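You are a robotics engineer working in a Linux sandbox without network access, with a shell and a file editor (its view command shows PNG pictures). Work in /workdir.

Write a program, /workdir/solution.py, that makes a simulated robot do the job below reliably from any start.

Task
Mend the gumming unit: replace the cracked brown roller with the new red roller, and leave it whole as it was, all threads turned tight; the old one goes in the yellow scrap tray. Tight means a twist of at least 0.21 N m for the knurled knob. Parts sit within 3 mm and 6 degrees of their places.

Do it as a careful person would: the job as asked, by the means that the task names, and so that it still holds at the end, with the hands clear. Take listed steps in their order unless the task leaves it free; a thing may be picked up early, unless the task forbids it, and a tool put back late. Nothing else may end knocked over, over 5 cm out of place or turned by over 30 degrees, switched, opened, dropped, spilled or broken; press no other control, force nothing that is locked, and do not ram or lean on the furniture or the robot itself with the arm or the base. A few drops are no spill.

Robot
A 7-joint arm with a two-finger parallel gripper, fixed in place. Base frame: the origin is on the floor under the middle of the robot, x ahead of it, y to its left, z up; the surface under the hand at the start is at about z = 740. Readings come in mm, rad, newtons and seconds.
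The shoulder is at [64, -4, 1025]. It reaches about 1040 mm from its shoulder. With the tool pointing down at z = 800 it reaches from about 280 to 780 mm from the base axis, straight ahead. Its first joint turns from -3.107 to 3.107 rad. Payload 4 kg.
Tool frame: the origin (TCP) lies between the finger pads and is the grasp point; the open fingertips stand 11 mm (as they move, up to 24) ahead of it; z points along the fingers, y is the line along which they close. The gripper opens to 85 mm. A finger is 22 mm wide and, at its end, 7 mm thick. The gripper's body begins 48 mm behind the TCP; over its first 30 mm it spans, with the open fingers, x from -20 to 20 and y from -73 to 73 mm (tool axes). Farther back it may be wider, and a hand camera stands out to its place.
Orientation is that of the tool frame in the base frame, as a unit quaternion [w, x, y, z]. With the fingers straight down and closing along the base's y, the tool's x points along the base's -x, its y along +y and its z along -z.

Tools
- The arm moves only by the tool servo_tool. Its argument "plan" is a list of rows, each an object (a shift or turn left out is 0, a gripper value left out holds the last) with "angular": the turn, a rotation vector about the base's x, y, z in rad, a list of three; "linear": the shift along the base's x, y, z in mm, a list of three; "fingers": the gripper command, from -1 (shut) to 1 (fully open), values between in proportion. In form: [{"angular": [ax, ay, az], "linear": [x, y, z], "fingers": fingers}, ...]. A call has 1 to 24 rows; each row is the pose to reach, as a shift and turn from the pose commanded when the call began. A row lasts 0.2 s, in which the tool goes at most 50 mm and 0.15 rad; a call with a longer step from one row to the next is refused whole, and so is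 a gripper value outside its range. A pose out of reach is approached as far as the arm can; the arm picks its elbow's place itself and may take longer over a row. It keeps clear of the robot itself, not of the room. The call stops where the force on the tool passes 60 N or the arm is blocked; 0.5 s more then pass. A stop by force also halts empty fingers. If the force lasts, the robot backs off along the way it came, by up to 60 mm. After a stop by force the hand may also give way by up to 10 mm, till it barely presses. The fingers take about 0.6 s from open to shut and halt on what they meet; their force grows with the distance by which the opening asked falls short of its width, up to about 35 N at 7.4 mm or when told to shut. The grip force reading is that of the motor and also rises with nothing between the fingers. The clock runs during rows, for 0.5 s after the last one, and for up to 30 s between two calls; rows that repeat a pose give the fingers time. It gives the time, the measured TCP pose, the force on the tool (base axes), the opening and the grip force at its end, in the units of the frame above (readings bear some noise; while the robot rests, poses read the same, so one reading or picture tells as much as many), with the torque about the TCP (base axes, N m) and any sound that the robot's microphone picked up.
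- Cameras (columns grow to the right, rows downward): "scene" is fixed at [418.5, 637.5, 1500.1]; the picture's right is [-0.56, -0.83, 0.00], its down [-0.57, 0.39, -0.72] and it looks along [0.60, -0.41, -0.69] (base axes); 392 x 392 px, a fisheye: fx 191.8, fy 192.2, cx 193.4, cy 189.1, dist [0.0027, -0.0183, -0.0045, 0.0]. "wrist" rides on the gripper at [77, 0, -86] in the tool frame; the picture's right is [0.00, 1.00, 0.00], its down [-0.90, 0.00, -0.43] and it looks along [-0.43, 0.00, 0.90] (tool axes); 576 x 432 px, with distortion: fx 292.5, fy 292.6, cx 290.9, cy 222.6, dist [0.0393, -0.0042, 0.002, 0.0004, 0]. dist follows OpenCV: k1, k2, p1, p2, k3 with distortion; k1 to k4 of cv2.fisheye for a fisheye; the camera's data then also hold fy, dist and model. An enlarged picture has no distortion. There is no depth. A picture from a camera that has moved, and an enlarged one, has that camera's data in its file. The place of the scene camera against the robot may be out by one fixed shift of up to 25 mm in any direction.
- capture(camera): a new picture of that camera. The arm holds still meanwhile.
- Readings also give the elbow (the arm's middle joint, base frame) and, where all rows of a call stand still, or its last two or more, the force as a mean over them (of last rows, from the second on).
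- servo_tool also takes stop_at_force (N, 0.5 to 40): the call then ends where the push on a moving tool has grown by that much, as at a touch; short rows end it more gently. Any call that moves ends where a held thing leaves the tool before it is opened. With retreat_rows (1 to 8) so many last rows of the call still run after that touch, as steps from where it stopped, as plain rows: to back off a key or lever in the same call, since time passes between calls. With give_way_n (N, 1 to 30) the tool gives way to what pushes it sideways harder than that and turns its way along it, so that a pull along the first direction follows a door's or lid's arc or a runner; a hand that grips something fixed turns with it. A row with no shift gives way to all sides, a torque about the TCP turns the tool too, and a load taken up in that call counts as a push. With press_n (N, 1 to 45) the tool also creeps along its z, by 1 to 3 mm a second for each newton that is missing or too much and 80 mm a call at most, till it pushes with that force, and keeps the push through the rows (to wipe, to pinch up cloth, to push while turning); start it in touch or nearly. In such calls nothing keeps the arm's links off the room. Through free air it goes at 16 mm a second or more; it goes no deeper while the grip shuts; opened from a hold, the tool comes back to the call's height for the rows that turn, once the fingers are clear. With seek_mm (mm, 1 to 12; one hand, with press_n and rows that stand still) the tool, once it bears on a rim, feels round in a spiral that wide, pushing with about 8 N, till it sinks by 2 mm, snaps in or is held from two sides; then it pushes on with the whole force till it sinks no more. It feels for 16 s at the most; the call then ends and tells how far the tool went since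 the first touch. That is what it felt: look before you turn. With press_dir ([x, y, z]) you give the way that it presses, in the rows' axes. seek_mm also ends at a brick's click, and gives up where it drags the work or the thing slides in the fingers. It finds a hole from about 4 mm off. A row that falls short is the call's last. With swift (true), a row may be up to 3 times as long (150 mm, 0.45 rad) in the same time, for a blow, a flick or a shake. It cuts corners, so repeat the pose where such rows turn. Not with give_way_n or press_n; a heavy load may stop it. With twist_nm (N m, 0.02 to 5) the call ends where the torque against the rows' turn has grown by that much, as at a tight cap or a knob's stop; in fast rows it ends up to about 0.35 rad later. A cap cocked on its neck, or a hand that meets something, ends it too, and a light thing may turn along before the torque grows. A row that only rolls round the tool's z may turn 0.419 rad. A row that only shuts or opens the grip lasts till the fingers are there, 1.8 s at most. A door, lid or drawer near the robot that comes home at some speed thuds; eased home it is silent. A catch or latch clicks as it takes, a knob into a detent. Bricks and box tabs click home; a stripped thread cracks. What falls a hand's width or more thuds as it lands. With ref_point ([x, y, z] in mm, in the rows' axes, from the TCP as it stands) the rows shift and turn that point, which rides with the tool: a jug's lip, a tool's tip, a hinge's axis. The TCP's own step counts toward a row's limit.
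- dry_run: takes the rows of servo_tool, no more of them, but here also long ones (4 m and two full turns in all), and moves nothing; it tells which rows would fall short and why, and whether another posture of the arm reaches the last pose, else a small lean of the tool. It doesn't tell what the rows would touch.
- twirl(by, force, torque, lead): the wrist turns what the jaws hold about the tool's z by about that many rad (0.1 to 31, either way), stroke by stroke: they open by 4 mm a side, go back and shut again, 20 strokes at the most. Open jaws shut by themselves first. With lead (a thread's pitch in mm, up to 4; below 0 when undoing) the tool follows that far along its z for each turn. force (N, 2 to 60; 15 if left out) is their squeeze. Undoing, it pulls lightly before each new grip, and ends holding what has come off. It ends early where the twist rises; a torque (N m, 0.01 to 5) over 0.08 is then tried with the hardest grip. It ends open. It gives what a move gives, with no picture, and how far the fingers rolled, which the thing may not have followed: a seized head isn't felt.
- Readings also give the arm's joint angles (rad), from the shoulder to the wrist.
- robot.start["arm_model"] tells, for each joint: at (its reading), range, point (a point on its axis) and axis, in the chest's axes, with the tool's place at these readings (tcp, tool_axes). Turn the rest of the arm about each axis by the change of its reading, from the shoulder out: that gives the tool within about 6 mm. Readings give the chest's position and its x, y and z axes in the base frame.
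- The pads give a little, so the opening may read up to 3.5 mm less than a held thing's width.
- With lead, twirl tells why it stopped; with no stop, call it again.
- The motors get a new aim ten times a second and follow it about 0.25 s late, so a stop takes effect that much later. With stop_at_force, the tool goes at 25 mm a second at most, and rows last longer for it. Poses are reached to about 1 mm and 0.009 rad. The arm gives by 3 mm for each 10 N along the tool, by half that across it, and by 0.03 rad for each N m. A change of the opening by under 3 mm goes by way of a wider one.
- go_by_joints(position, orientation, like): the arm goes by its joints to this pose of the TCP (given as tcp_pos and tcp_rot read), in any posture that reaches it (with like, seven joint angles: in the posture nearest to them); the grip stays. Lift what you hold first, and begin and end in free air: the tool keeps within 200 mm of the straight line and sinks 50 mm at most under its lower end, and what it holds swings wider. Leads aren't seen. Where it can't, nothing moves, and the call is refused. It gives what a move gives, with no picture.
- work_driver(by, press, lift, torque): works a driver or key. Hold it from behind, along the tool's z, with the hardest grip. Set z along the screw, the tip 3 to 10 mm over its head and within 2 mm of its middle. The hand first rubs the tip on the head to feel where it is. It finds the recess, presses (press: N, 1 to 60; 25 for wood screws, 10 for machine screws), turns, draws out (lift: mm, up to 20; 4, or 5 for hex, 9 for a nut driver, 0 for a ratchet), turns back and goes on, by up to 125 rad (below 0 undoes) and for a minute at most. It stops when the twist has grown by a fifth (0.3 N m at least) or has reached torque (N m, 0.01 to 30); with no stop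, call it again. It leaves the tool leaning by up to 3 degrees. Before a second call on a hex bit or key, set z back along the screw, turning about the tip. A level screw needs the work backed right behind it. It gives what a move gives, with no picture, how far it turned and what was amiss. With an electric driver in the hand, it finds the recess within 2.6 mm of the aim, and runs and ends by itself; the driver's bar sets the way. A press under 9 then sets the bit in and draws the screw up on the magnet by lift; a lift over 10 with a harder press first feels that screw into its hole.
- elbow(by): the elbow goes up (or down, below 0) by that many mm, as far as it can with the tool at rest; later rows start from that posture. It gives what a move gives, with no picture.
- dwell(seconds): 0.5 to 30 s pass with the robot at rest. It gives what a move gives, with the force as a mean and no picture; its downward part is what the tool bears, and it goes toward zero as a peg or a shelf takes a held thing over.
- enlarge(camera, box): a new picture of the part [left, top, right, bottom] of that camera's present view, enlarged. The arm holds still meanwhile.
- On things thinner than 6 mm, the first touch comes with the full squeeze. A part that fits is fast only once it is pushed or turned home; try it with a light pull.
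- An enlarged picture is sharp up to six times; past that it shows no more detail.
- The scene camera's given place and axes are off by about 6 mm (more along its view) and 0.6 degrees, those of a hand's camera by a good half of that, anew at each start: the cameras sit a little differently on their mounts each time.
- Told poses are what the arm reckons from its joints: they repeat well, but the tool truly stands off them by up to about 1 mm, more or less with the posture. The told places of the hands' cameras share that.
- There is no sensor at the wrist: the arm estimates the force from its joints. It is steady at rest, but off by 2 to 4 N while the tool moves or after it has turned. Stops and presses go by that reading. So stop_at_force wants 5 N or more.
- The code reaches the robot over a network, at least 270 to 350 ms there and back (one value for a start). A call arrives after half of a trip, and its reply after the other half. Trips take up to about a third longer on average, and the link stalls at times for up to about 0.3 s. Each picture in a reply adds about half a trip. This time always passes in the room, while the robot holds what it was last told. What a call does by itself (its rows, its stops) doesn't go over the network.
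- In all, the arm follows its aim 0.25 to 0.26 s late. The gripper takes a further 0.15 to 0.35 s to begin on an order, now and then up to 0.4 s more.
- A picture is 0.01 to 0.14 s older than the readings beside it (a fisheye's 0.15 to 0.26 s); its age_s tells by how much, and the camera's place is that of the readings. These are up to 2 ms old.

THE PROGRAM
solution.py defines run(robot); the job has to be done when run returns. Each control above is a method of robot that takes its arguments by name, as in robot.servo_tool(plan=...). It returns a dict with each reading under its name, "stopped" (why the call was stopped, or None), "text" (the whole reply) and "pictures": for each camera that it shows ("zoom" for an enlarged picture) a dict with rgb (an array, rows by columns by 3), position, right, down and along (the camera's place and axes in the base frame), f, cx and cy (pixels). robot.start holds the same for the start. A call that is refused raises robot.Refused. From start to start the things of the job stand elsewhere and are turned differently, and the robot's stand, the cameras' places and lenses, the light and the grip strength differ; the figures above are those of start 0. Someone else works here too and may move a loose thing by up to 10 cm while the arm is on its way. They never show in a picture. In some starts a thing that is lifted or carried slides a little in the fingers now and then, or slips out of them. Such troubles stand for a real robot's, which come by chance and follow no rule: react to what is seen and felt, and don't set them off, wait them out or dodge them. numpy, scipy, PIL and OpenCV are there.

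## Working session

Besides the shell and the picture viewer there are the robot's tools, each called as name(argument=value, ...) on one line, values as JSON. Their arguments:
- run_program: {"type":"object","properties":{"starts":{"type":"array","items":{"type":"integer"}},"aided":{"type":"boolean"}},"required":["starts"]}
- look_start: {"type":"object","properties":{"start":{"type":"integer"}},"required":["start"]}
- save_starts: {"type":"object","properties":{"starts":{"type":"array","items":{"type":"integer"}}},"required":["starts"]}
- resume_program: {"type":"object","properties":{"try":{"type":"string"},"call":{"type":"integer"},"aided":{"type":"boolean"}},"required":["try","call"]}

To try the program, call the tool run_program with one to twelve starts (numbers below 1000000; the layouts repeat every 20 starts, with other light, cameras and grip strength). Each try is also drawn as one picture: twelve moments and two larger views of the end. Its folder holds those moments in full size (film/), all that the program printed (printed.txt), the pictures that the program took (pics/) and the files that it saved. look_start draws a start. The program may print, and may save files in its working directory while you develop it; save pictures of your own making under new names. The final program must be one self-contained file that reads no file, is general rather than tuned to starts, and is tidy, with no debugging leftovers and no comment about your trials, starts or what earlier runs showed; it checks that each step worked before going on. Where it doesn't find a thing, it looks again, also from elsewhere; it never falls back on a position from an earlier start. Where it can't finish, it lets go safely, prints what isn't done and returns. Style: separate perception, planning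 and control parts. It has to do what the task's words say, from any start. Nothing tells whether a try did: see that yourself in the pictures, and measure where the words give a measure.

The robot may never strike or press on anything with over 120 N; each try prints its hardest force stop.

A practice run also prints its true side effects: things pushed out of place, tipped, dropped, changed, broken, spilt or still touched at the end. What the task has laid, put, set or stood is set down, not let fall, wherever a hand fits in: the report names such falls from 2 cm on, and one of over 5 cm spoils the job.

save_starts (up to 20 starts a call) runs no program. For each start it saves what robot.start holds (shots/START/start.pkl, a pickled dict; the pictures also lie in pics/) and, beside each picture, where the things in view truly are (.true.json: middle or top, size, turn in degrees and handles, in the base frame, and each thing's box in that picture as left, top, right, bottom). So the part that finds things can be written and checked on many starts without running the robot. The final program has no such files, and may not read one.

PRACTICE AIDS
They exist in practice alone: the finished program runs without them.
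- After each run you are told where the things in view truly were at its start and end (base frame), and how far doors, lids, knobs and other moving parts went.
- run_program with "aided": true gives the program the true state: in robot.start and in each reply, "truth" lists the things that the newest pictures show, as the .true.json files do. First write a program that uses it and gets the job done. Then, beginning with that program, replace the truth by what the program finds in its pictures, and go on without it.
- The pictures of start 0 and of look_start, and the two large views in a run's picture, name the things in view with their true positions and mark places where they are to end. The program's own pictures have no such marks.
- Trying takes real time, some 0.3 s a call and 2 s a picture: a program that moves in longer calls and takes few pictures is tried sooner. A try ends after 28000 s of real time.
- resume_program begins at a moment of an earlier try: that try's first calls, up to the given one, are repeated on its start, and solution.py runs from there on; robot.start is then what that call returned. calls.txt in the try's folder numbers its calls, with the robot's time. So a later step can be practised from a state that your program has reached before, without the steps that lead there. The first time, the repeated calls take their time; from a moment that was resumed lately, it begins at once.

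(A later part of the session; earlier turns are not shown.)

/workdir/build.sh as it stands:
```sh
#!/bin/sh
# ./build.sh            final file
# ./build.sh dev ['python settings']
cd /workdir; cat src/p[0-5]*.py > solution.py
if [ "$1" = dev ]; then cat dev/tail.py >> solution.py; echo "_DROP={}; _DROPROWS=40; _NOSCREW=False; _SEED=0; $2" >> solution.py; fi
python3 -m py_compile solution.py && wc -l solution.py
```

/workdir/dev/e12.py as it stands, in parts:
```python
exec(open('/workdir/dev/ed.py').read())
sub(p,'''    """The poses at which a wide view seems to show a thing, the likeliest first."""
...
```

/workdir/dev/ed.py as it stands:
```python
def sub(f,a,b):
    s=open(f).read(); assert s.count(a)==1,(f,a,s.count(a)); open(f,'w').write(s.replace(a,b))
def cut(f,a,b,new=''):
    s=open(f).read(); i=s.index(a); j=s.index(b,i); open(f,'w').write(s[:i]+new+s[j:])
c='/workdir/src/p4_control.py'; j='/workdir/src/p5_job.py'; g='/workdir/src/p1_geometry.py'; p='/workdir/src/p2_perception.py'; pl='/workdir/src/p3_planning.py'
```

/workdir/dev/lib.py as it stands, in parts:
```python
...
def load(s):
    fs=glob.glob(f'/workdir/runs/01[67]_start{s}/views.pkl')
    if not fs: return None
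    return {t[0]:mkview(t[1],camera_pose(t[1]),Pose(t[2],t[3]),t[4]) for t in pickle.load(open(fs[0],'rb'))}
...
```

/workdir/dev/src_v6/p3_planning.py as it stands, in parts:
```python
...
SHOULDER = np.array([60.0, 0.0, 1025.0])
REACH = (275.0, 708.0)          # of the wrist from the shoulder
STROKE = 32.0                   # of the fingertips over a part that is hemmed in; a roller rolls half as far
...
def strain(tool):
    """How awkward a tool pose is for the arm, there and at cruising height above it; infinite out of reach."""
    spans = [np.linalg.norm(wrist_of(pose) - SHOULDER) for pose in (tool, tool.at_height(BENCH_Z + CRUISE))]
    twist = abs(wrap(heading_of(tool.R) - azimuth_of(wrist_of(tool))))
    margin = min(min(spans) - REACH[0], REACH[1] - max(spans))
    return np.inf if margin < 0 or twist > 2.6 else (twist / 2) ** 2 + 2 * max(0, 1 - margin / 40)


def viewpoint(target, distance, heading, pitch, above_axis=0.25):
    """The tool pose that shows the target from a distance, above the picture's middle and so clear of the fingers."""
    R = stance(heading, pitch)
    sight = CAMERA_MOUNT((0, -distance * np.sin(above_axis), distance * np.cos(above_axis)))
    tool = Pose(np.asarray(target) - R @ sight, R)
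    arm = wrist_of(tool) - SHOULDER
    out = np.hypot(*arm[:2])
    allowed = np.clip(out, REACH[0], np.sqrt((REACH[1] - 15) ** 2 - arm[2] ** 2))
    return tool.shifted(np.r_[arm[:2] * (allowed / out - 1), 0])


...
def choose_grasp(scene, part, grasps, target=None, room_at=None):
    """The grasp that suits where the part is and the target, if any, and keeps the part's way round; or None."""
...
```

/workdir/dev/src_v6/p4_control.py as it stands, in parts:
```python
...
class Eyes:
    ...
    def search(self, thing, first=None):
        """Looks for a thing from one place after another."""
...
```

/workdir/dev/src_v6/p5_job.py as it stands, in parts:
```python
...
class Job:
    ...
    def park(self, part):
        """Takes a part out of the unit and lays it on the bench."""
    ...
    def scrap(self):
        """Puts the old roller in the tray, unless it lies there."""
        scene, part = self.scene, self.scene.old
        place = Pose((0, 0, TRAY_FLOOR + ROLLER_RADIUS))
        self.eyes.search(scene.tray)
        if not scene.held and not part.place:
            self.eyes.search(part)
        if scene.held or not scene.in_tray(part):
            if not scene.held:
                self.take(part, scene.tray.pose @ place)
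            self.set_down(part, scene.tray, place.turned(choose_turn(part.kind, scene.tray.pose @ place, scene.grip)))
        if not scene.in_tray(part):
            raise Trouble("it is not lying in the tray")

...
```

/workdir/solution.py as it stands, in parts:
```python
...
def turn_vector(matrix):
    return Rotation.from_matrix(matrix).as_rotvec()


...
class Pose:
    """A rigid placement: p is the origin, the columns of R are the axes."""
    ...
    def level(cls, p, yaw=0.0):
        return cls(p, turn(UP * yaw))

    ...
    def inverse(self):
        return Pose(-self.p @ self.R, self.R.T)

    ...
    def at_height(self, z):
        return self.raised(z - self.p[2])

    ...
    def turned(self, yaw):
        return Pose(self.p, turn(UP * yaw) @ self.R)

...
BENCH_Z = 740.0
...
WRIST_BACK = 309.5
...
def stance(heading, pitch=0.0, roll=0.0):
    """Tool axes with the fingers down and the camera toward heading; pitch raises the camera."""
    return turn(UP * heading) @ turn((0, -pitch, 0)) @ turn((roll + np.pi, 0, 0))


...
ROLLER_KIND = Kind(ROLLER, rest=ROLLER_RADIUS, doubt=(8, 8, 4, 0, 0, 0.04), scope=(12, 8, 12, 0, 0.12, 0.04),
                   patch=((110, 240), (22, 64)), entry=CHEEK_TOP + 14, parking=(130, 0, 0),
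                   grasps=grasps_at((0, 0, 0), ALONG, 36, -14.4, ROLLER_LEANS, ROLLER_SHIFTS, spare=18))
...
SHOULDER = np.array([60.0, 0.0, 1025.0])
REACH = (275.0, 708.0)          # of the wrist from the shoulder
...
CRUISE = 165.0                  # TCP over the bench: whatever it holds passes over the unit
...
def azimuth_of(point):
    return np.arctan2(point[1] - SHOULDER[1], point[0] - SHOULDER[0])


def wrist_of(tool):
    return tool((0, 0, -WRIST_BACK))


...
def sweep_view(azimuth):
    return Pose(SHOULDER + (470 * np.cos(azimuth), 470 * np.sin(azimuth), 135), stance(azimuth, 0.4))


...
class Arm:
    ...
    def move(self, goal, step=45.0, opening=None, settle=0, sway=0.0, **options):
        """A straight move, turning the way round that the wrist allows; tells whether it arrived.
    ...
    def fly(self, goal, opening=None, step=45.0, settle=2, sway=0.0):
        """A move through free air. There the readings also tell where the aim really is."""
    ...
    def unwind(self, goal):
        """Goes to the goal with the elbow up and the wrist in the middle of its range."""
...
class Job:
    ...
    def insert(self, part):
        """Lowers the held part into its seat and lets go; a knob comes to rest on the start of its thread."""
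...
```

View /workdir/runs/049_start502/film.png

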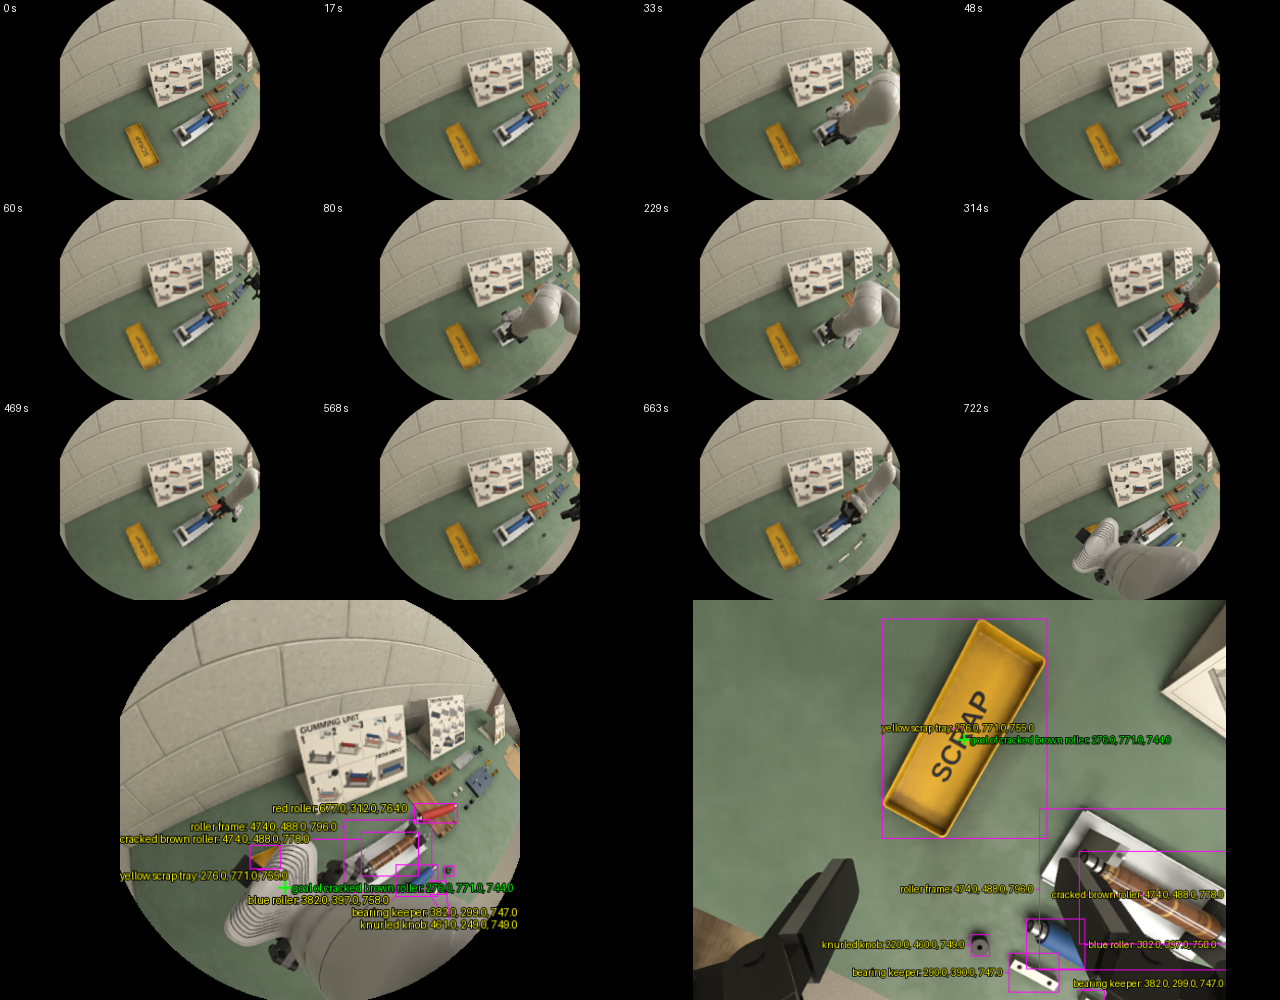

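save_starts(starts=[502])

```text
shots/502: start.pkl, pics/000_scene.true.json, pics/000_wrist.true.json
```

```bash
cd /workdir && ls shots | sort -n | tr '\n' ' '; ls runs | grep -E "start(2|22|42|102|302)$"; tail -15 runs/049_start502/calls.txt | cut -c1-250
```

```text
0 1 2 3 4 5 6 7 8 9 10 11 12 13 14 15 16 17 18 19 20 21 22 23 24 25 26 27 28 29 30 31 32 33 34 35 36 37 38 39 40 41 42 43 44 45 46 47 48 49 50 51 52 53 54 55 56 57 58 59 60 61 62 63 64 65 66 67 68 69 70 71 72 73 74 75 76 77 78 79 502 016_start2
021_start2
022_start2
030_start42
035_start2
036_start102
156 704.5 s enlarge
157 706.3 s servo_tool
158 707.7 s servo_tool
159 708.1 s enlarge
160 710.0 s servo_tool
161 711.5 s servo_tool
162 711.9 s enlarge
163 713.7 s servo_tool
164 715.1 s servo_tool
165 715.6 s enlarge
166 717.4 s servo_tool
167 718.9 s servo_tool
168 719.3 s enlarge
169 721.0 s servo_tool
170 722.1 s servo_tool
```

```bash
cd /workdir && cat > dev/t30.py <<'EOF'
import sys,json,glob,pickle
sys.path.insert(0,'/workdir')
from solution import *
def truth(n):
    out={}
    for f in glob.glob(f'/workdir/shots/{n}/pics/*.true.json'):
        d=json.load(open(f))
        for t in (d if isinstance(d,list) else d.get('things',d)):
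            out[t['name']]=t
    return out
def margin(tool):
    spans=[np.linalg.norm(wrist_of(p)-SHOULDER) for p in (tool,tool.at_height(BENCH_Z+CRUISE))]
    return REACH[1]-max(spans)
for n in list(range(20))+[502]:
    T=truth(n); s=pickle.load(open(f'/workdir/shots/{n}/start.pkl','rb'))
    t=T.get('scrap') or T.get('yellow scrap tray')
    j=s['arm_model']
    if n==0: print(j, t)
    if not t: print(n,'no tray',list(T)); continue
    c=t.get('centre') or t.get('top')
    tray=Pose.level((c[0],c[1],740),np.radians(t['yaw'])+np.pi/2)
    tg=tray@Pose((0,0,22))
    m=[max(margin(tg.turned(y)@g.after) for y in (0,np.pi)) for g in ROLLER_KIND.plain_grasps]
    print(n,c,t['yaw'],np.round(m,1), s.get('chest position'))
EOF
python3 dev/t30.py
```

```text
{'at': [0.82327, 0.1693, 0.00611, 1.36258, -0.00192, 1.60884, 2.32513], 'range': [[-3.05433, 3.05433], [-2.19911, 2.19911], [-3.05433, 3.05433], [0.03491, 2.53073], [-3.05433, 3.05433], [-2.04204, 2.04204], [-3.05433, 3.05433]], 'point': [[60.0, 0.0, -128.4], [63.9, -3.7, 0.0], [92.7, 18.0, 207.4], [112.2, 48.4, 414.7], [250.0, 204.6, 422.8], [322.3, 282.0, 426.9], [322.2, 282.3, 259.5]], 'axis': [[0.0, 0.0, 1.0], [-0.7334, 0.6798, 0.0], [-0.1146, -0.1236, -0.9857], [-0.7293, 0.6842, -0.001], [-0.6837, -0.7288, -0.0388], [-0.7293, 0.6842, 0.0009], [0.0001, -0.0012, 1.0]], 'slides': [False, False, False, False, False, False, False], 'tcp': [322.1, 282.5, 117.4], 'tool_axes': [[-1.0, -0.0009, 0.0001], [-0.0009, 1.0, 0.0012], [-0.0001, 0.0012, -1.0]]} {'name': 'scrap', 'top': [640.0, 300.0, 744.0], 'size': [94.0, 264.0], 'yaw': -90.0}
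0 [640.0, 300.0, 744.0] -90.0 [107.9 143.7 107.9 143.7] [0.2, 0.1, 1024.8]
1 [740.0, 250.0, 744.0] -90.0 [44.3 82.8 44.3 82.8] [-0.0, 0.0, 1024.7]
2 [276.0, 771.0, 744.0] -45.0 [-35.9  -0.8 -35.9  -0.8] [-0.0, 0.1, 1024.8]
3 [740.0, 350.0, 744.0] -90.0 [ 0.6 36.5  0.6 36.5] [0.1, -0.0, 1024.9]
4 [640.0, 250.0, 744.0] -90.0 [131.3 168.7 131.3 168.7] [0.2, 0.3, 1024.9]
5 [629.0, -276.0, 744.0] -135.0 [133.1 171.9 133.1 171.9] [-0.0, 0.0, 1024.9]
6 [640.0, 450.0, 744.0] -90.0 [20.5 51.6 20.5 51.6] [-0.1, -0.1, 1024.6]
7 [590.0, 250.0, 744.0] -90.0 [173.  209.6 173.  209.6] [-0.1, 0.1, 1024.7]
8 [640.0, 300.0, 744.0] -90.0 [107.9 143.7 107.9 143.7] [0.0, -0.0, 1024.7]
9 [690.0, 350.0, 744.0] -90.0 [41.6 76.8 41.6 76.8] [-0.1, 0.1, 1024.9]
10 [638.0, 163.0, 744.0] -90.0 [165.1 204.9 165.1 204.9] [-0.0, 0.1, 1024.8]
11 [690.0, 200.0, 744.0] -90.0 [106.7 146.  106.7 146. ] [-0.1, -0.1, 1025.0]
12 [590.0, 200.0, 744.0] -90.0 [194.5 232.7 194.5 232.7] [0.1, 0.1, 1024.8]
13 [346.0, 700.0, 744.0] -45.0 [12.1 49.8 12.1 49.8] [0.1, 0.0, 1024.7]
14 [640.0, 300.0, 744.0] -90.0 [107.9 143.7 107.9 143.7] [0.0, 0.0, 1024.7]
15 [590.0, 200.0, 744.0] -90.0 [194.5 232.7 194.5 232.7] [0.1, -0.2, 1024.7]
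16 [640.0, 200.0, 744.0] -90.0 [151.1 189.9 151.1 189.9] [-0.1, 0.2, 1024.9]
17 [690.0, 300.0, 744.0] -90.0 [ 66.5 103.1  66.5 103.1] [0.1, -0.2, 1024.9]
18 [690.0, 200.0, 744.0] -90.0 [106.7 146.  106.7 146. ] [0.0, 0.0, 1024.7]
19 [640.0, 300.0, 744.0] -90.0 [107.9 143.7 107.9 143.7] [-0.1, -0.1, 1024.7]
502 [276.0, 771.0, 744.0] -45.0 [-35.9  -0.8 -35.9  -0.8] [0.1, -0.1, 1025.0]
```

```bash
cd /workdir && ./build.sh >/dev/null && cat >> solution.py <<'EOF'


def run(robot):
    job = Job(robot); arm = job.arm
    start = sweep_view(np.clip(azimuth_of(arm.aim.p), -1.3, 1.3))
    arm.fly(arm.aim.at_height(start.p[2]), opening=85, settle=0)
    arm.unwind(start)
    for az, head, pitch in ((1.29, 0.785, 0.43), (1.29, 1.29, 0.0), (0.3, 0.3+1.57, 0.0)):
        for span in (700, 708, 714, 720, 725, 730):
            R = stance(head, pitch)
            wz = 905 + (R @ (0, 0, -WRIST_BACK))[2]
            h = np.sqrt(span**2 - (wz-1025)**2)
            w = np.array([60 + h*np.cos(az), h*np.sin(az), wz])
            tool = Pose(w + R @ (0, 0, WRIST_BACK), R)
            t0 = arm.reading['time']
            ok = arm.move(tool, settle=2)
            e = tool.inverse() @ arm.pose
            print(az, pitch, span, ok, arm.reading['stopped'], e.p.round(1), turn_vector(e.R).round(3), arm.reading['force'], round(arm.reading['time']-t0,1), arm.reading['joint angles'])
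        arm.fly(sweep_view(az))
EOF
```

```text
(no output)
```

run_program(starts=[2], aided=true)

```text
start 2: the program ran to its end; ended at 51 s after 23 calls; force stops 0; side effects: none; picture: runs/051_start2/film.png
truly, at the start (base frame, mm): red roller middle [677.0, 312.0, 764.0], turned -60.0 degrees; blue roller middle [474.0, 488.0, 814.0], turned -45.0 degrees; bearing keeper middle [400.0, 562.0, 833.0], turned -45.0 degrees; bearing keeper middle [548.0, 414.0, 833.0], turned -45.0 degrees; knurled knob middle [380.0, 543.0, 849.0], turned -45.0 degrees; knurled knob middle [529.0, 395.0, 849.0], turned -45.0 degrees; cracked brown roller middle [474.0, 488.0, 778.0], turned -45.0 degrees; scrap top [276.0, 771.0, 744.0], turned -45.0 degrees
truly, at the end (base frame, mm): red roller middle [677.0, 312.0, 764.0], turned -60.0 degrees; blue roller middle [474.0, 488.0, 814.0], turned -45.0 degrees; bearing keeper middle [400.0, 562.0, 833.0], turned -45.0 degrees; bearing keeper middle [548.0, 414.0, 833.0], turned -45.0 degrees; knurled knob middle [380.0, 543.0, 849.0], turned -45.0 degrees; knurled knob middle [529.0, 395.0, 849.0], turned -45.0 degrees; cracked brown roller middle [474.0, 488.0, 778.0], turned -45.0 degrees; scrap top [276.0, 771.0, 744.0], turned -45.0 degrees
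1.29 0.43 700 True None [-0.3  0.2 -0.1] [ 0.002 -0.006 -0.002] [1.9, -3.1, 1.1] 3.3 [1.319, 1.073, 0.124, 0.618, 0.099, 1.079, -0.525]
1.29 0.43 708 True None [ 0.2 -0.2  0.1] [-0.    -0.007 -0.   ] [2.4, -3.5, 1.6] 1.4 [1.316, 1.11, 0.122, 0.536, 0.096, 1.122, -0.52]
1.29 0.43 714 True None [-0.3 -0.   0.3] [-0.    -0.007 -0.   ] [2.3, -4.0, 0.7] 1.5 [1.312, 1.14, 0.122, 0.471, 0.094, 1.157, -0.517]
1.29 0.43 720 True None [-0.3  0.1 -0. ] [-0.    -0.007 -0.   ] [1.9, -3.7, 1.3] 1.5 [1.307, 1.175, 0.122, 0.396, 0.091, 1.201, -0.513]
1.29 0.43 725 True None [0.3 0.3 0.3] [-0.    -0.007 -0.   ] [1.4, -2.8, 1.4] 1.5 [1.304, 1.211, 0.122, 0.311, 0.087, 1.246, -0.508]
1.29 0.43 730 True None [0.  0.1 0.2] [-0.    -0.007 -0.   ] [1.9, -2.6, 1.6] 1.4 [1.297, 1.262, 0.122, 0.197, 0.084, 1.309, -0.503]
1.29 0.0 700 True None [-0.2 -0.4  0.6] [-0.    -0.003  0.003] [0.9, -3.4, 1.1] 3.0 [1.278, 1.035, -0.04, 0.62, 0.035, 1.491, -0.014]
1.29 0.0 708 True None [ 0.3 -0.  -0.3] [ 0.001 -0.002  0.003] [1.2, -3.2, 0.7] 1.5 [1.279, 1.072, -0.038, 0.538, 0.033, 1.534, -0.012]
1.29 0.0 714 True None [-0.5 -0.5  0.1] [ 0.001 -0.002  0.003] [1.9, -3.6, 0.3] 1.4 [1.281, 1.098, -0.037, 0.48, 0.033, 1.566, -0.01]
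1.29 0.0 720 True None [ 0.1 -0.6  0.2] [-0.    -0.003  0.003] [1.3, -3.6, 0.3] 1.5 [1.283, 1.138, -0.035, 0.394, 0.031, 1.613, -0.009]
1.29 0.0 725 True None [ 0.2 -0.3  0.1] [ 0.001 -0.002  0.003] [1.8, -2.9, 1.0] 1.5 [1.285, 1.173, -0.033, 0.316, 0.03, 1.655, -0.007]
1.29 0.0 730 True None [-0.1 -0.6  0.2] [-0.    -0.003  0.003] [1.5, -2.9, 0.8] 1.5 [1.286, 1.215, -0.031, 0.22, 0.03, 1.71, -0.005]
0.3 0.0 700 True None [ 0.3  0.2 -0.2] [0.001 0.002 0.003] [0.0, -2.6, 0.4] 4.0 [0.332, 1.028, 0.124, 0.63, -0.108, 1.487, 1.609]
0.3 0.0 708 True None [ 0.4 -0.1  0.3] [0.001 0.002 0.003] [0.8, -2.3, 0.9] 1.5 [0.328, 1.063, 0.124, 0.555, -0.11, 1.527, 1.604]
0.3 0.0 714 True None [-0.1 -0.3  0.2] [0.001 0.002 0.003] [0.2, -2.3, 0.3] 1.4 [0.325, 1.089, 0.124, 0.497, -0.112, 1.557, 1.602]
0.3 0.0 720 True None [ 0.1  0.1 -0.1] [0.001 0.002 0.003] [0.3, -3.3, 0.3] 1.5 [0.319, 1.126, 0.124, 0.417, -0.113, 1.602, 1.597]
0.3 0.0 725 True None [ 0.3 -0.5  0.5] [0.001 0.002 0.003] [0.2, -3.5, 0.5] 1.5 [0.318, 1.155, 0.124, 0.349, -0.115, 1.637, 1.592]
0.3 0.0 730 True None [0.  0.2 0.5] [0.001 0.002 0.003] [0.6, -3.6, 0.3] 1.4 [0.311, 1.201, 0.124, 0.248, -0.119, 1.693, 1.587]
```

```bash
cd /workdir && cat > dev/e13.py <<'EOF'
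exec(open('/workdir/dev/ed.py').read())
sub(pl,'REACH = (275.0, 708.0)  ','REACH = (255.0, 728.0)  ')
sub(pl,'(twist / 2) ** 2 + 2 * max(0, 1 - margin / 40)','(twist / 2) ** 2 + 3 * max(0, 1 - margin / 60)')
sub(pl,'np.clip(out, REACH[0], np.sqrt((REACH[1] - 15) ** 2 - arm[2] ** 2))','np.clip(out, REACH[0] + 20, np.sqrt((REACH[1] - 35) ** 2 - arm[2] ** 2))')
sub(j,'''        """Puts the old roller in the tray, unless it lies there."""
''','''        """Puts the old roller in the tray, unless it lies there; for a far tray it gets a new grasp on the bench."""
''')
sub(j,'''        if not scene.held and not part.place:
            self.eyes.search(part)
        if scene.held or''','''        if not scene.held and not part.place:
            self.eyes.search(part)
        if part.place and not choose_grasp(scene, part, part.kind.grasps, scene.tray.pose @ place):
            self.park(part)
        if scene.held or''')
EOF
python3 dev/e13.py; grep -n "REACH" src/*.py; ls runs/049_start509/pics | head -100 | tr '\n' ' '; cat runs/049_start509/calls.txt | awk '{print $1,$2,$4}' | sed -n 165,215p | tr '\n' ';'
```

```text
src/p3_planning.py:8:REACH = (255.0, 728.0)          # of the wrist from the shoulder
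src/p3_planning.py:32:    margin = min(min(spans) - REACH[0], REACH[1] - max(spans))
src/p3_planning.py:43:    allowed = np.clip(out, REACH[0] + 20, np.sqrt((REACH[1] - 35) ** 2 - arm[2] ** 2))
000_scene.json 000_scene.png 000_wrist.json 000_wrist.png 005_zoom.json 005_zoom.png 008_zoom.json 008_zoom.png 010_zoom.json 010_zoom.png 013_zoom.json 013_zoom.png 015_zoom.json 015_zoom.png 018_zoom.json 018_zoom.png 021_zoom.json 021_zoom.png 023_zoom.json 023_zoom.png 026_zoom.json 026_zoom.png 029_zoom.json 029_zoom.png 032_zoom.json 032_zoom.png 034_zoom.json 034_zoom.png 037_zoom.json 037_zoom.png 052_zoom.json 052_zoom.png 062_zoom.json 062_zoom.png 064_zoom.json 064_zoom.png 067_zoom.json 067_zoom.png 081_zoom.json 081_zoom.png 090_zoom.json 090_zoom.png 093_zoom.json 093_zoom.png 095_zoom.json 095_zoom.png 102_zoom.json 102_zoom.png 112_zoom.json 112_zoom.png 114_zoom.json 114_zoom.png 116_zoom.json 116_zoom.png 123_zoom.json 123_zoom.png 133_zoom.json 133_zoom.png 135_zoom.json 135_zoom.png 137_zoom.json 137_zoom.png 140_zoom.json 140_zoom.png 148_zoom.json 148_zoom.png 157_zoom.json 157_zoom.png 159_zoom.json 159_zoom.png 161_zoom.json 161_zoom.png 164_zoom.json 164_zoom.png 172_zoom.json 172_zoom.png 181_zoom.json 181_zoom.png 183_zoom.json 183_zoom.png 186_zoom.json 186_zoom.png 194_zoom.json 194_zoom.png 196_zoom.json 196_zoom.png 199_zoom.json 199_zoom.png 206_zoom.json 206_zoom.png 216_zoom.json 216_zoom.png 218_zoom.json 218_zoom.png 221_zoom.json 221_zoom.png 228_zoom.json 228_zoom.png 241_zoom.json 241_zoom.png 165 729.0 servo_tool;166 730.4 servo_tool;167 732.0 servo_tool;168 733.9 servo_tool;169 736.1 servo_tool;170 736.4 enlarge;171 739.0 servo_tool;172 739.4 enlarge;173 740.8 servo_tool;174 742.5 servo_tool;175 742.8 enlarge;176 744.2 servo_tool;177 746.9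 servo_tool;178 749.0 servo_tool;179 750.4 servo_tool;180 752.3 servo_tool;181 757.3 servo_tool;182 757.7 enlarge;183 759.8 servo_tool;184 761.9 servo_tool;185 764.4 servo_tool;186 767.3 servo_tool;187 769.0 servo_tool;188 770.4 servo_tool;189 772.1 servo_tool;190 773.6 servo_tool;191 774.0 enlarge;192 776.0 servo_tool;193 776.4 enlarge;194 777.8 servo_tool;195 779.6 servo_tool;196 780.0 enlarge;197 781.4 servo_tool;198 784.1 servo_tool;199 786.4 servo_tool;200 787.7 servo_tool;201 789.6 servo_tool;202 793.3 servo_tool;203 793.7 enlarge;204 795.4 servo_tool;205 797.2 servo_tool;206 802.4 servo_tool;207 808.1 servo_tool;208 809.5 servo_tool;209 812.5 servo_tool;210 813.9 servo_tool;211 815.4 servo_tool;212 817.9 servo_tool;213 822.7 servo_tool;214 824.6 servo_tool;215 824.9 enlarge;
```

```bash
cd /workdir && ./build.sh dev "_NOSCREW=True"
```

```text
1881 solution.py
```

run_program(starts=[502,504,509], aided=true)

```text
start 502: the program ran to its end; ended at 1048 s after 349 calls; force stops 0; side effects: none; picture: runs/052_start502/film.png
truly, at the start (base frame, mm): red roller middle [677.0, 312.0, 764.0], turned -60.0 degrees; blue roller middle [474.0, 488.0, 814.0], turned -45.0 degrees; bearing keeper middle [400.0, 562.0, 833.0], turned -45.0 degrees; bearing keeper middle [548.0, 414.0, 833.0], turned -45.0 degrees; knurled knob middle [380.0, 543.0, 849.0], turned -45.0 degrees; knurled knob middle [529.0, 395.0, 849.0], turned -45.0 degrees; cracked brown roller middle [474.0, 488.0, 778.0], turned -45.0 degrees; scrap top [276.0, 771.0, 744.0], turned -45.0 degrees
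truly, at the end (base frame, mm): red roller middle [473.0, 488.0, 778.0], turned -45.0 degrees; blue roller middle [473.0, 489.0, 814.0], turned -45.0 degrees; bearing keeper middle [399.0, 562.0, 833.0], turned -45.0 degrees; knurled knob middle [380.0, 543.0, 855.0], turned 134.0 degrees; cracked brown roller middle [276.0, 771.0, 762.0], turned -135.0 degrees; scrap top [275.0, 770.0, 744.0], turned -45.0 degrees; yellow scrap tray middle [275.0, 770.0, 755.0], turned -45.0 degrees; roller frame middle [473.0, 487.0, 796.0], turned -45.0 degrees
The unit is mended.

start 504: the program ran to its end; ended at 1329 s after 525 calls; force stops 0; side effects: none; picture: runs/052_start504/film.png
truly, at the start (base frame, mm): red roller middle [644.0, -346.0, 764.0], turned -25.0 degrees; blue roller middle [580.0, -90.0, 814.0], turned -90.0 degrees; bearing keeper middle [580.0, 15.0, 833.0], turned -90.0 degrees; bearing keeper middle [580.0, -195.0, 833.0], turned -90.0 degrees; knurled knob middle [553.0, 15.0, 849.0], turned -90.0 degrees; knurled knob middle [553.0, -195.0, 849.0], turned -90.0 degrees; cracked brown roller middle [580.0, -90.0, 778.0], turned -90.0 degrees; scrap top [640.0, 250.0, 744.0], turned -90.0 degrees; bench scale tare button middle [19.0, 377.0, 919.0], slid to -0.0 (shut 0.0, open 2.0)
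truly, at the end (base frame, mm): red roller middle [581.0, -90.0, 778.0], turned -90.0 degrees; blue roller middle [581.0, -90.0, 814.0], turned -90.0 degrees; bearing keeper middle [581.0, 15.0, 833.0], turned -90.0 degrees; bearing keeper middle [581.0, -195.0, 833.0], turned -90.0 degrees; knurled knob middle [553.0, 15.0, 855.0], turned 69.0 degrees; cracked brown roller middle [642.0, 251.0, 762.0], turned 0.0 degrees; scrap top [641.0, 250.0, 744.0], turned -90.0 degrees; yellow scrap tray middle [641.0, 250.0, 755.0], turned -90.0 degrees; roller frame middle [580.0, -90.0, 796.0], turned -90.0 degrees; roller leaflet middle [893.0, -63.0, 873.0], turned -83.0 degrees
truly, parts that move: bench scale tare button slides from 0 (shut) to 2 (open) mm: -0 at the start, -0 to -0 on the way, -0 at the end
fit the right keeper: it does not go into its seat
fit the right keeper: it does not go into its seat
The unit is mended.

start 509: the program ran to its end; ended at 1053 s after 351 calls; force stops 0; side effects: none; picture: runs/052_start509/film.png
truly, at the start (base frame, mm): red roller middle [609.0, -268.0, 764.0], turned 78.0 degrees; blue roller middle [630.0, 10.0, 814.0], turned -90.0 degrees; bearing keeper middle [630.0, 115.0, 833.0], turned -90.0 degrees; bearing keeper middle [630.0, -95.0, 833.0], turned -90.0 degrees; knurled knob middle [603.0, 115.0, 849.0], turned -90.0 degrees; knurled knob middle [603.0, -95.0, 849.0], turned -90.0 degrees; cracked brown roller middle [630.0, 10.0, 778.0], turned -90.0 degrees; scrap top [690.0, 350.0, 744.0], turned -90.0 degrees; roller frame middle [630.0, 10.0, 796.0], turned -90.0 degrees
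truly, at the end (base frame, mm): red roller middle [629.0, 11.0, 778.0], turned 90.0 degrees; blue roller middle [630.0, 10.0, 814.0], turned -90.0 degrees; bearing keeper middle [630.0, 115.0, 833.0], turned -90.0 degrees; bearing keeper middle [629.0, -95.0, 833.0], turned -90.0 degrees; knurled knob middle [603.0, 115.0, 855.0], turned 91.0 degrees; cracked brown roller middle [690.0, 350.0, 762.0], turned -180.0 degrees; scrap top [691.0, 351.0, 744.0], turned -90.0 degrees; yellow scrap tray middle [691.0, 351.0, 755.0], turned -90.0 degrees; roller frame middle [630.0, 10.0, 796.0], turned -90.0 degrees; roller leaflet middle [898.0, 49.0, 873.0], turned -84.0 degrees
fit the red roller: the fingers met something on the way down
The unit is mended.
```

```bash
cd /workdir && grep -n "ATTEMPT\|GAP\|TROUBLE\|STATE\|SEATED" runs/052_start504/log.txt | cut -c1-150 | sed -n 1,120p; grep "mount" runs/052_start504/log.txt | cut -c1-220
```

```text
1:   0.0 ATTEMPT find the unit, the red roller and the tray
2:   0.0 STATE 0
37:  60.6 ATTEMPT take off the left knob
38:  60.6 STATE 26
66: 294.9 GAP -0.09 left knob
72: 301.0 ATTEMPT take off the right knob
73: 301.0 STATE 50
101: 535.7 GAP -0.82 right knob
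107: 542.0 ATTEMPT take off the left keeper
108: 542.0 STATE 74
131: 573.0 GAP 0.08 left keeper
137: 579.3 ATTEMPT take off the right keeper
138: 579.3 STATE 94
161: 611.5 GAP -0.06 right keeper
167: 617.6 ATTEMPT take off the blue roller
168: 617.6 STATE 114
229: 695.9 GAP -1.05 blue roller
235: 702.0 ATTEMPT put the brown roller in the scrap tray
236: 702.0 STATE 151
288: 765.0 GAP 1.97 brown roller
294: 771.0 ATTEMPT fit the red roller
295: 771.0 STATE 188
320: 810.9 GAP -1.05 red roller
323: 813.8 CHECK_SEATED red roller
328: 817.2 SEATED red roller [ 0.53 -0.12 -0.85]
329: 817.2 ATTEMPT fit the blue roller
330: 817.2 STATE 210
354: 849.9 GAP 1.78 blue roller
357: 852.9 CHECK_SEATED blue roller
362: 855.8 SEATED blue roller [ 0.34 -0.36 -0.4 ]
363: 855.8 ATTEMPT fit the right keeper
364: 855.8 STATE 231
389: 890.2 GAP 13.14 right keeper
402: 904.0 GAP 13.09 right keeper
415: 916.6 GAP 22.53 right keeper
431: 932.9 GAP 13.85 right keeper
444: 945.1 GAP 24.72 right keeper
457: 957.1 GAP 24.61 right keeper
463: 961.6 TROUBLE in insert it does not go into its seat
465: 961.6 STATE 294
477: 972.5 GAP 24.95 right keeper
490: 984.2 GAP 24.68 right keeper
503: 996.0 GAP 24.81 right keeper
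516:1009.0 GAP 13.30 right keeper
529:1022.8 GAP 13.59 right keeper
542:1036.4 GAP 13.95 right keeper
548:1041.4 TROUBLE in insert it does not go into its seat
550:1041.4 STATE 344
562:1052.5 GAP 24.48 right keeper
575:1064.0 GAP 24.55 right keeper
588:1075.7 GAP 24.95 right keeper
600:1088.2 GAP -0.11 right keeper
603:1091.4 CHECK_SEATED right keeper
608:1094.3 SEATED right keeper [0.27 0.2  0.25]
609:1094.3 ATTEMPT fit the left keeper
610:1094.3 STATE 378
634:1123.5 GAP 24.02 left keeper
647:1135.9 GAP 20.22 left keeper
663:1150.1 GAP 24.32 left keeper
676:1164.9 GAP -0.07 left keeper
679:1167.8 CHECK_SEATED left keeper
684:1170.5 SEATED left keeper [0.38 0.06 0.17]
685:1170.5 ATTEMPT fit the right knob
686:1170.5 STATE 425
710:1197.6 GAP 3.44 right knob
723:1209.8 GAP 4.38 right knob
736:1221.7 GAP 4.40 right knob
748:1231.8 GAP -0.51 right knob
753:1236.2 CHECK_SEATED right knob
758:1240.0 SEATED right knob [-0.3   0.02 -0.42]
759:1240.0 ATTEMPT fit the left knob
760:1240.0 STATE 470
784:1267.8 GAP 3.80 left knob
797:1279.6 GAP 3.86 left knob
810:1291.6 GAP 3.24 left knob
822:1301.7 GAP -1.39 left knob
827:1306.3 CHECK_SEATED left knob
832:1309.0 SEATED left knob [-0.45  0.07 -0.95]
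833:1309.0 ATTEMPT see that the brown roller is still in the scrap tray
834:1309.0 STATE 515
853:1325.5 ATTEMPT withdraw
854:1325.5 STATE 523
  34.3   fit v1 FRAME up1 sup 0.83 at [580.67 -89.66 739.98] yaw -0.000 d [-4.39 -0.99 -0.02] r[ 0.  0. -0.] mount [-0.15 -0.65 -7.09] r[-13.  -3.  -3.]
  34.3   fit v1 FRAME up1 sup 0.84 at [580.66 -89.66 739.98] yaw -0.000 d [-0.01 -0.    0.  ] r[0. 0. 0.] mount [-0.01 -0.   -0.01] r[-0.  0. -0.]
```

```bash
cd /workdir && grep -h "GAP" runs/052_start50[29]/log.txt | tr '\n' ';'; echo; awk '/ATTEMPT fit the red roller/{f=1} f&&n++<45' runs/052_start509/log.txt | cut -c1-220
```

```text
 299.5 GAP -0.07 left knob; 556.8 GAP -0.34 right knob; 594.0 GAP -0.32 left keeper; 631.8 GAP -0.28 right keeper; 675.3 GAP -0.66 blue roller; 718.7 GAP 2.33 brown roller; 756.9 GAP -0.61 red roller; 797.9 GAP -0.08 red roller; 834.0 GAP 0.03 blue roller; 869.8 GAP 13.32 right keeper; 883.1 GAP -0.07 right keeper; 919.1 GAP 0.02 left keeper; 952.4 GAP -0.94 right knob; 987.1 GAP 3.09 left knob; 999.2 GAP 3.92 left knob;1011.1 GAP 4.76 left knob;1020.7 GAP -0.26 left knob; 291.4 GAP 0.11 left knob; 548.3 GAP -0.01 right knob; 585.1 GAP -0.27 left keeper; 623.6 GAP -0.26 right keeper; 667.7 GAP -0.51 blue roller; 711.3 GAP 0.92 brown roller; 767.0 GAP 0.07 red roller; 809.1 GAP -0.29 red roller; 851.8 GAP -0.02 blue roller; 886.1 GAP 24.56 right keeper; 901.1 GAP -0.36 right keeper; 937.4 GAP 14.49 left keeper; 950.8 GAP 14.50 left keeper; 963.7 GAP 0.56 left keeper; 994.7 GAP -0.39 right knob;1026.9 GAP -0.39 left knob;
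 717.4 ATTEMPT fit the red roller
 717.4 STATE 158
 717.4 TAKE red roller
 722.3   > servo   16 [ -81.5 -618.3    0. ] [-0.    0.   -1.79]  -> [607.5, -269.3, 904.9] F [-2.3, 1.6, -0.8] Mz -0.22 w 54.3 j3/7 0.415 -1.393 
 722.3   fit v37 ROLLER up1 sup 0.90 at [ 607.8 -268.5  763.6] yaw 1.356 d [-0.04  0.17  0.11] r[ 0.  0. -0.] 
 724.0   > servo   1 [-0.1  0.1  0. ] [ 0. -0.  0.]  -> [607.6, -269.3, 905.3] F [-2.0, 1.5, -1.0] Mz -0.21 w 54.3 j3/7 0.415 -1.393 
 725.7   > servo   4 [  0.    0.  -86.6] [ 0. -0. -0.]  -> [607.5, -269.2, 818.0] F [-1.7, 1.4, -2.4] Mz -0.13 w 54.3 j3/7 0.407 -1.419 
 725.7   fit v38 ROLLER up1 sup 0.86 at [ 608.02 -268.09  763.76] yaw 1.356 d [ 0.44 -0.13  0.16] r[ 0.  0. -0.] 
 725.7 LIFT red roller
 727.5   > servo   1 [0.3 0.4 0. ] [ 0. -0.  0.]  -> [608.6, -268.6, 818.4] F [-1.8, 1.2, -2.4] Mz -0.11 w 54.3 j3/7 0.407 -1.421 
 730.0   > servo   9 [  0.    0.  -43.6] [ 0.  0. -0.] {'stop_at_force': 7} -> [608.3, -268.5, 790.7] F [1.0, 1.2, 0.6] Mz -0.1 w 54.3 j3/7 0.403 -1.428 ['stopped in row 8: TOUCH']
 731.6   > servo   4 [  0.   0. -16.] [ 0.  0. -0.] {'stop_at_force': 7} -> [608.7, -268.7, 790.8] F [-1.2, 0.8, 1.4] Mz 0.06 w 54.3 j3/7 0.405 -1.426 ['stopped in row 3: TOUCH']
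 731.6 TROUBLE in lift the fingers met something on the way down
 731.6 TROUBLE in take the fingers met something on the way down
 731.6 RECOVER
 731.6 STATE 166
 733.4   > servo   2 [0. 0. 0.] [0. 0. 0.]  -> [608.7, -268.7, 790.8] F [-1.0, 0.6, 0.7] Mz 0.07 w 66.3 j3/7 0.405 -1.426 
 735.2   > servo   4 [  0.    0.  114.2] [0. 0. 0.]  -> [607.8, -268.5, 905.0] F [-1.5, 0.0, 1.6] Mz 0.0 w 66.3 j3/7 0.431 -1.386 
 735.2 TAKE red roller
 737.4   > servo   7 [ 10.   45.8 173.8] [0. 0. 0.]  -> [617.5, -222.9, 1078.9] F [-0.6, -0.5, 1.1] Mz 0.05 w 85.2 j3/7 0.45 -1.379 
 740.5   > servo   7 [ -26.3 -121.  -173.9] [-0.  0. -0.]  -> [591.8, -344.2, 904.2] F [-0.3, 0.0, 0.6] Mz -0.03 w 54.3 j3/7 0.429 -1.25 
 740.5   fit v40 ROLLER up1 sup 0.82 at [ 607.7  -268.04  764.05] yaw 1.357 d [-0.02  0.32  0.29] r[0. 0. 1.] 
 742.3   > servo   1 [-0.4  0.1  0.3] [-0. -0.  0.]  -> [591.3, -343.5, 904.4] F [-1.3, 0.0, 0.8] Mz 0.06 w 54.3 j3/7 0.429 -1.251 
 744.0   > servo   4 [  0.    0.  -86.3] [-0.  0. -0.]  -> [591.2, -343.4, 818.3] F [-0.5, -1.0, 1.3] Mz -0.01 w 54.3 j3/7 0.421 -1.278 
 744.0   fit v41 ROLLER up1 sup 0.81 at [ 607.83 -268.09  764.31] yaw 1.356 d [-0.02 -0.14  0.26] r[ 0.  0. -1.] 
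 744.0 LIFT red roller
 745.9   > servo   1 [ 0.1 -0.2  0. ] [-0.  0. -0.]  -> [591.6, -344.4, 818.5] F [-0.7, -0.7, 1.0] Mz 0.02 w 54.3 j3/7 0.421 -1.278 
 748.6   > servo   9 [  0.    0.  -43.3] [ 0.  0. -0.] {'stop_at_force': 7} -> [591.4, -344.2, 775.1] F [-0.4, 0.6, 0.0] Mz -0.03 w 54.3 j3/7 0.414 -1.288 
 750.5   > servo   2 [0. 0. 0.] [0. 0. 0.]  -> [591.4, -344.1, 775.4] F [-0.5, 0.3, -0.4] Mz -0.05 w 36.0 j3/7 0.414 -1.288 
 751.7   > servo   2 [0. 0. 8.] [0. 0. 0.] {'stop_at_force': 12} -> [591.7, -344.0, 781.1] F [0.6, -0.4, -4.6] Mz 0.0 w 36.0 j3/7 0.422 -1.293 
 753.5   > servo   5 [  0.    0.  121.7] [0. 0. 0.]  -> [591.1, -344.0, 904.6] F [0.5, -0.3, -5.1] Mz 0.08 w 36.0 j3/7 0.429 -1.255 
 753.5 LAY_DOWN
 753.5 ALIGN red roller
 757.9   > servo   15 [ 65.6 563.5   0. ] [ 0.   -0.    1.79]  -> [657.0, 219.0, 905.0] F [0.2, 0.4, -1.0] Mz 0.26 w 36.0 j3/7 -0.093 -0.559 
 757.9   fit v42 ROLLER up1 sup 0.85 at [656.16 218.98 904.27] yaw 3.136 d [-0.07 -0.21  0.35] r[ 0. -0.  5.] 
 757.9 GRIP [-0.07 -0.21  0.35] r[ 0. -0.  5.] aim-pose [0.12 0.41 0.04] r[-0. -1.  0.]
 757.9 LOWER
 759.6   > servo   1 [-0.1 -0.   0. ] [-0.   -0.    0.01]  -> [657.3, 219.5, 904.9] F [0.8, 0.6, -1.1] Mz 0.25 w 36.0 j3/7 -0.091 -0.56 
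 761.7   > servo   6 [  0.    0.  -87.8] [ 0.  0. -0.]  -> [657.3, 219.4, 816.8] F [-0.4, 1.0, -0.7] Mz 0.25 w 36.0 j3/7 -0.058 -0.593 
 764.1   > servo   8 [ -0.2   0.  -36.9] [-0. -0. -0.] {'stop_at_force': 8} -> [656.5, 219.5, 779.8] F [1.7, -1.2, -3.8] Mz 0.08 w 36.0 j3/7 -0.03 -0.62 
 767.0   > servo   13 [  0.   0. -20.] [ 0. -0.  0.] {'stop_at_force': 5.5} -> [656.9, 219.2, 769.3] F [-0.5, -0.7, -3.8] Mz 0.06 w 36.0 j3/7 -0.026 -0.62 ['stopped in row 10: TOUCH']
 767.0 GAP 0.07 red roller
 768.7   > servo   2 [0. 0. 0.] [0. 0. 0.]  -> [657.3, 219.4, 769.4] F [0.4, -0.6, -0.6] Mz 0.03 w 54.3 j3/7 -0.026 -0.62 
 770.1   > servo   2 [ 0.  0. 20.] [-0.  0. -0.]  -> [657.0, 219.5, 789.8] F [-0.2, -0.5, -2.2] Mz -0.02 w 54.3 j3/7 -0.035 -0.609 
 771.9   > servo   4 [  0.    0.  115.7] [0. 0. 0.]  -> [656.2, 219.3, 905.2] F [-0.4, 0.7, -0.8] Mz -0.02 w 54.3 j3/7 -0.077 -0.541 
```

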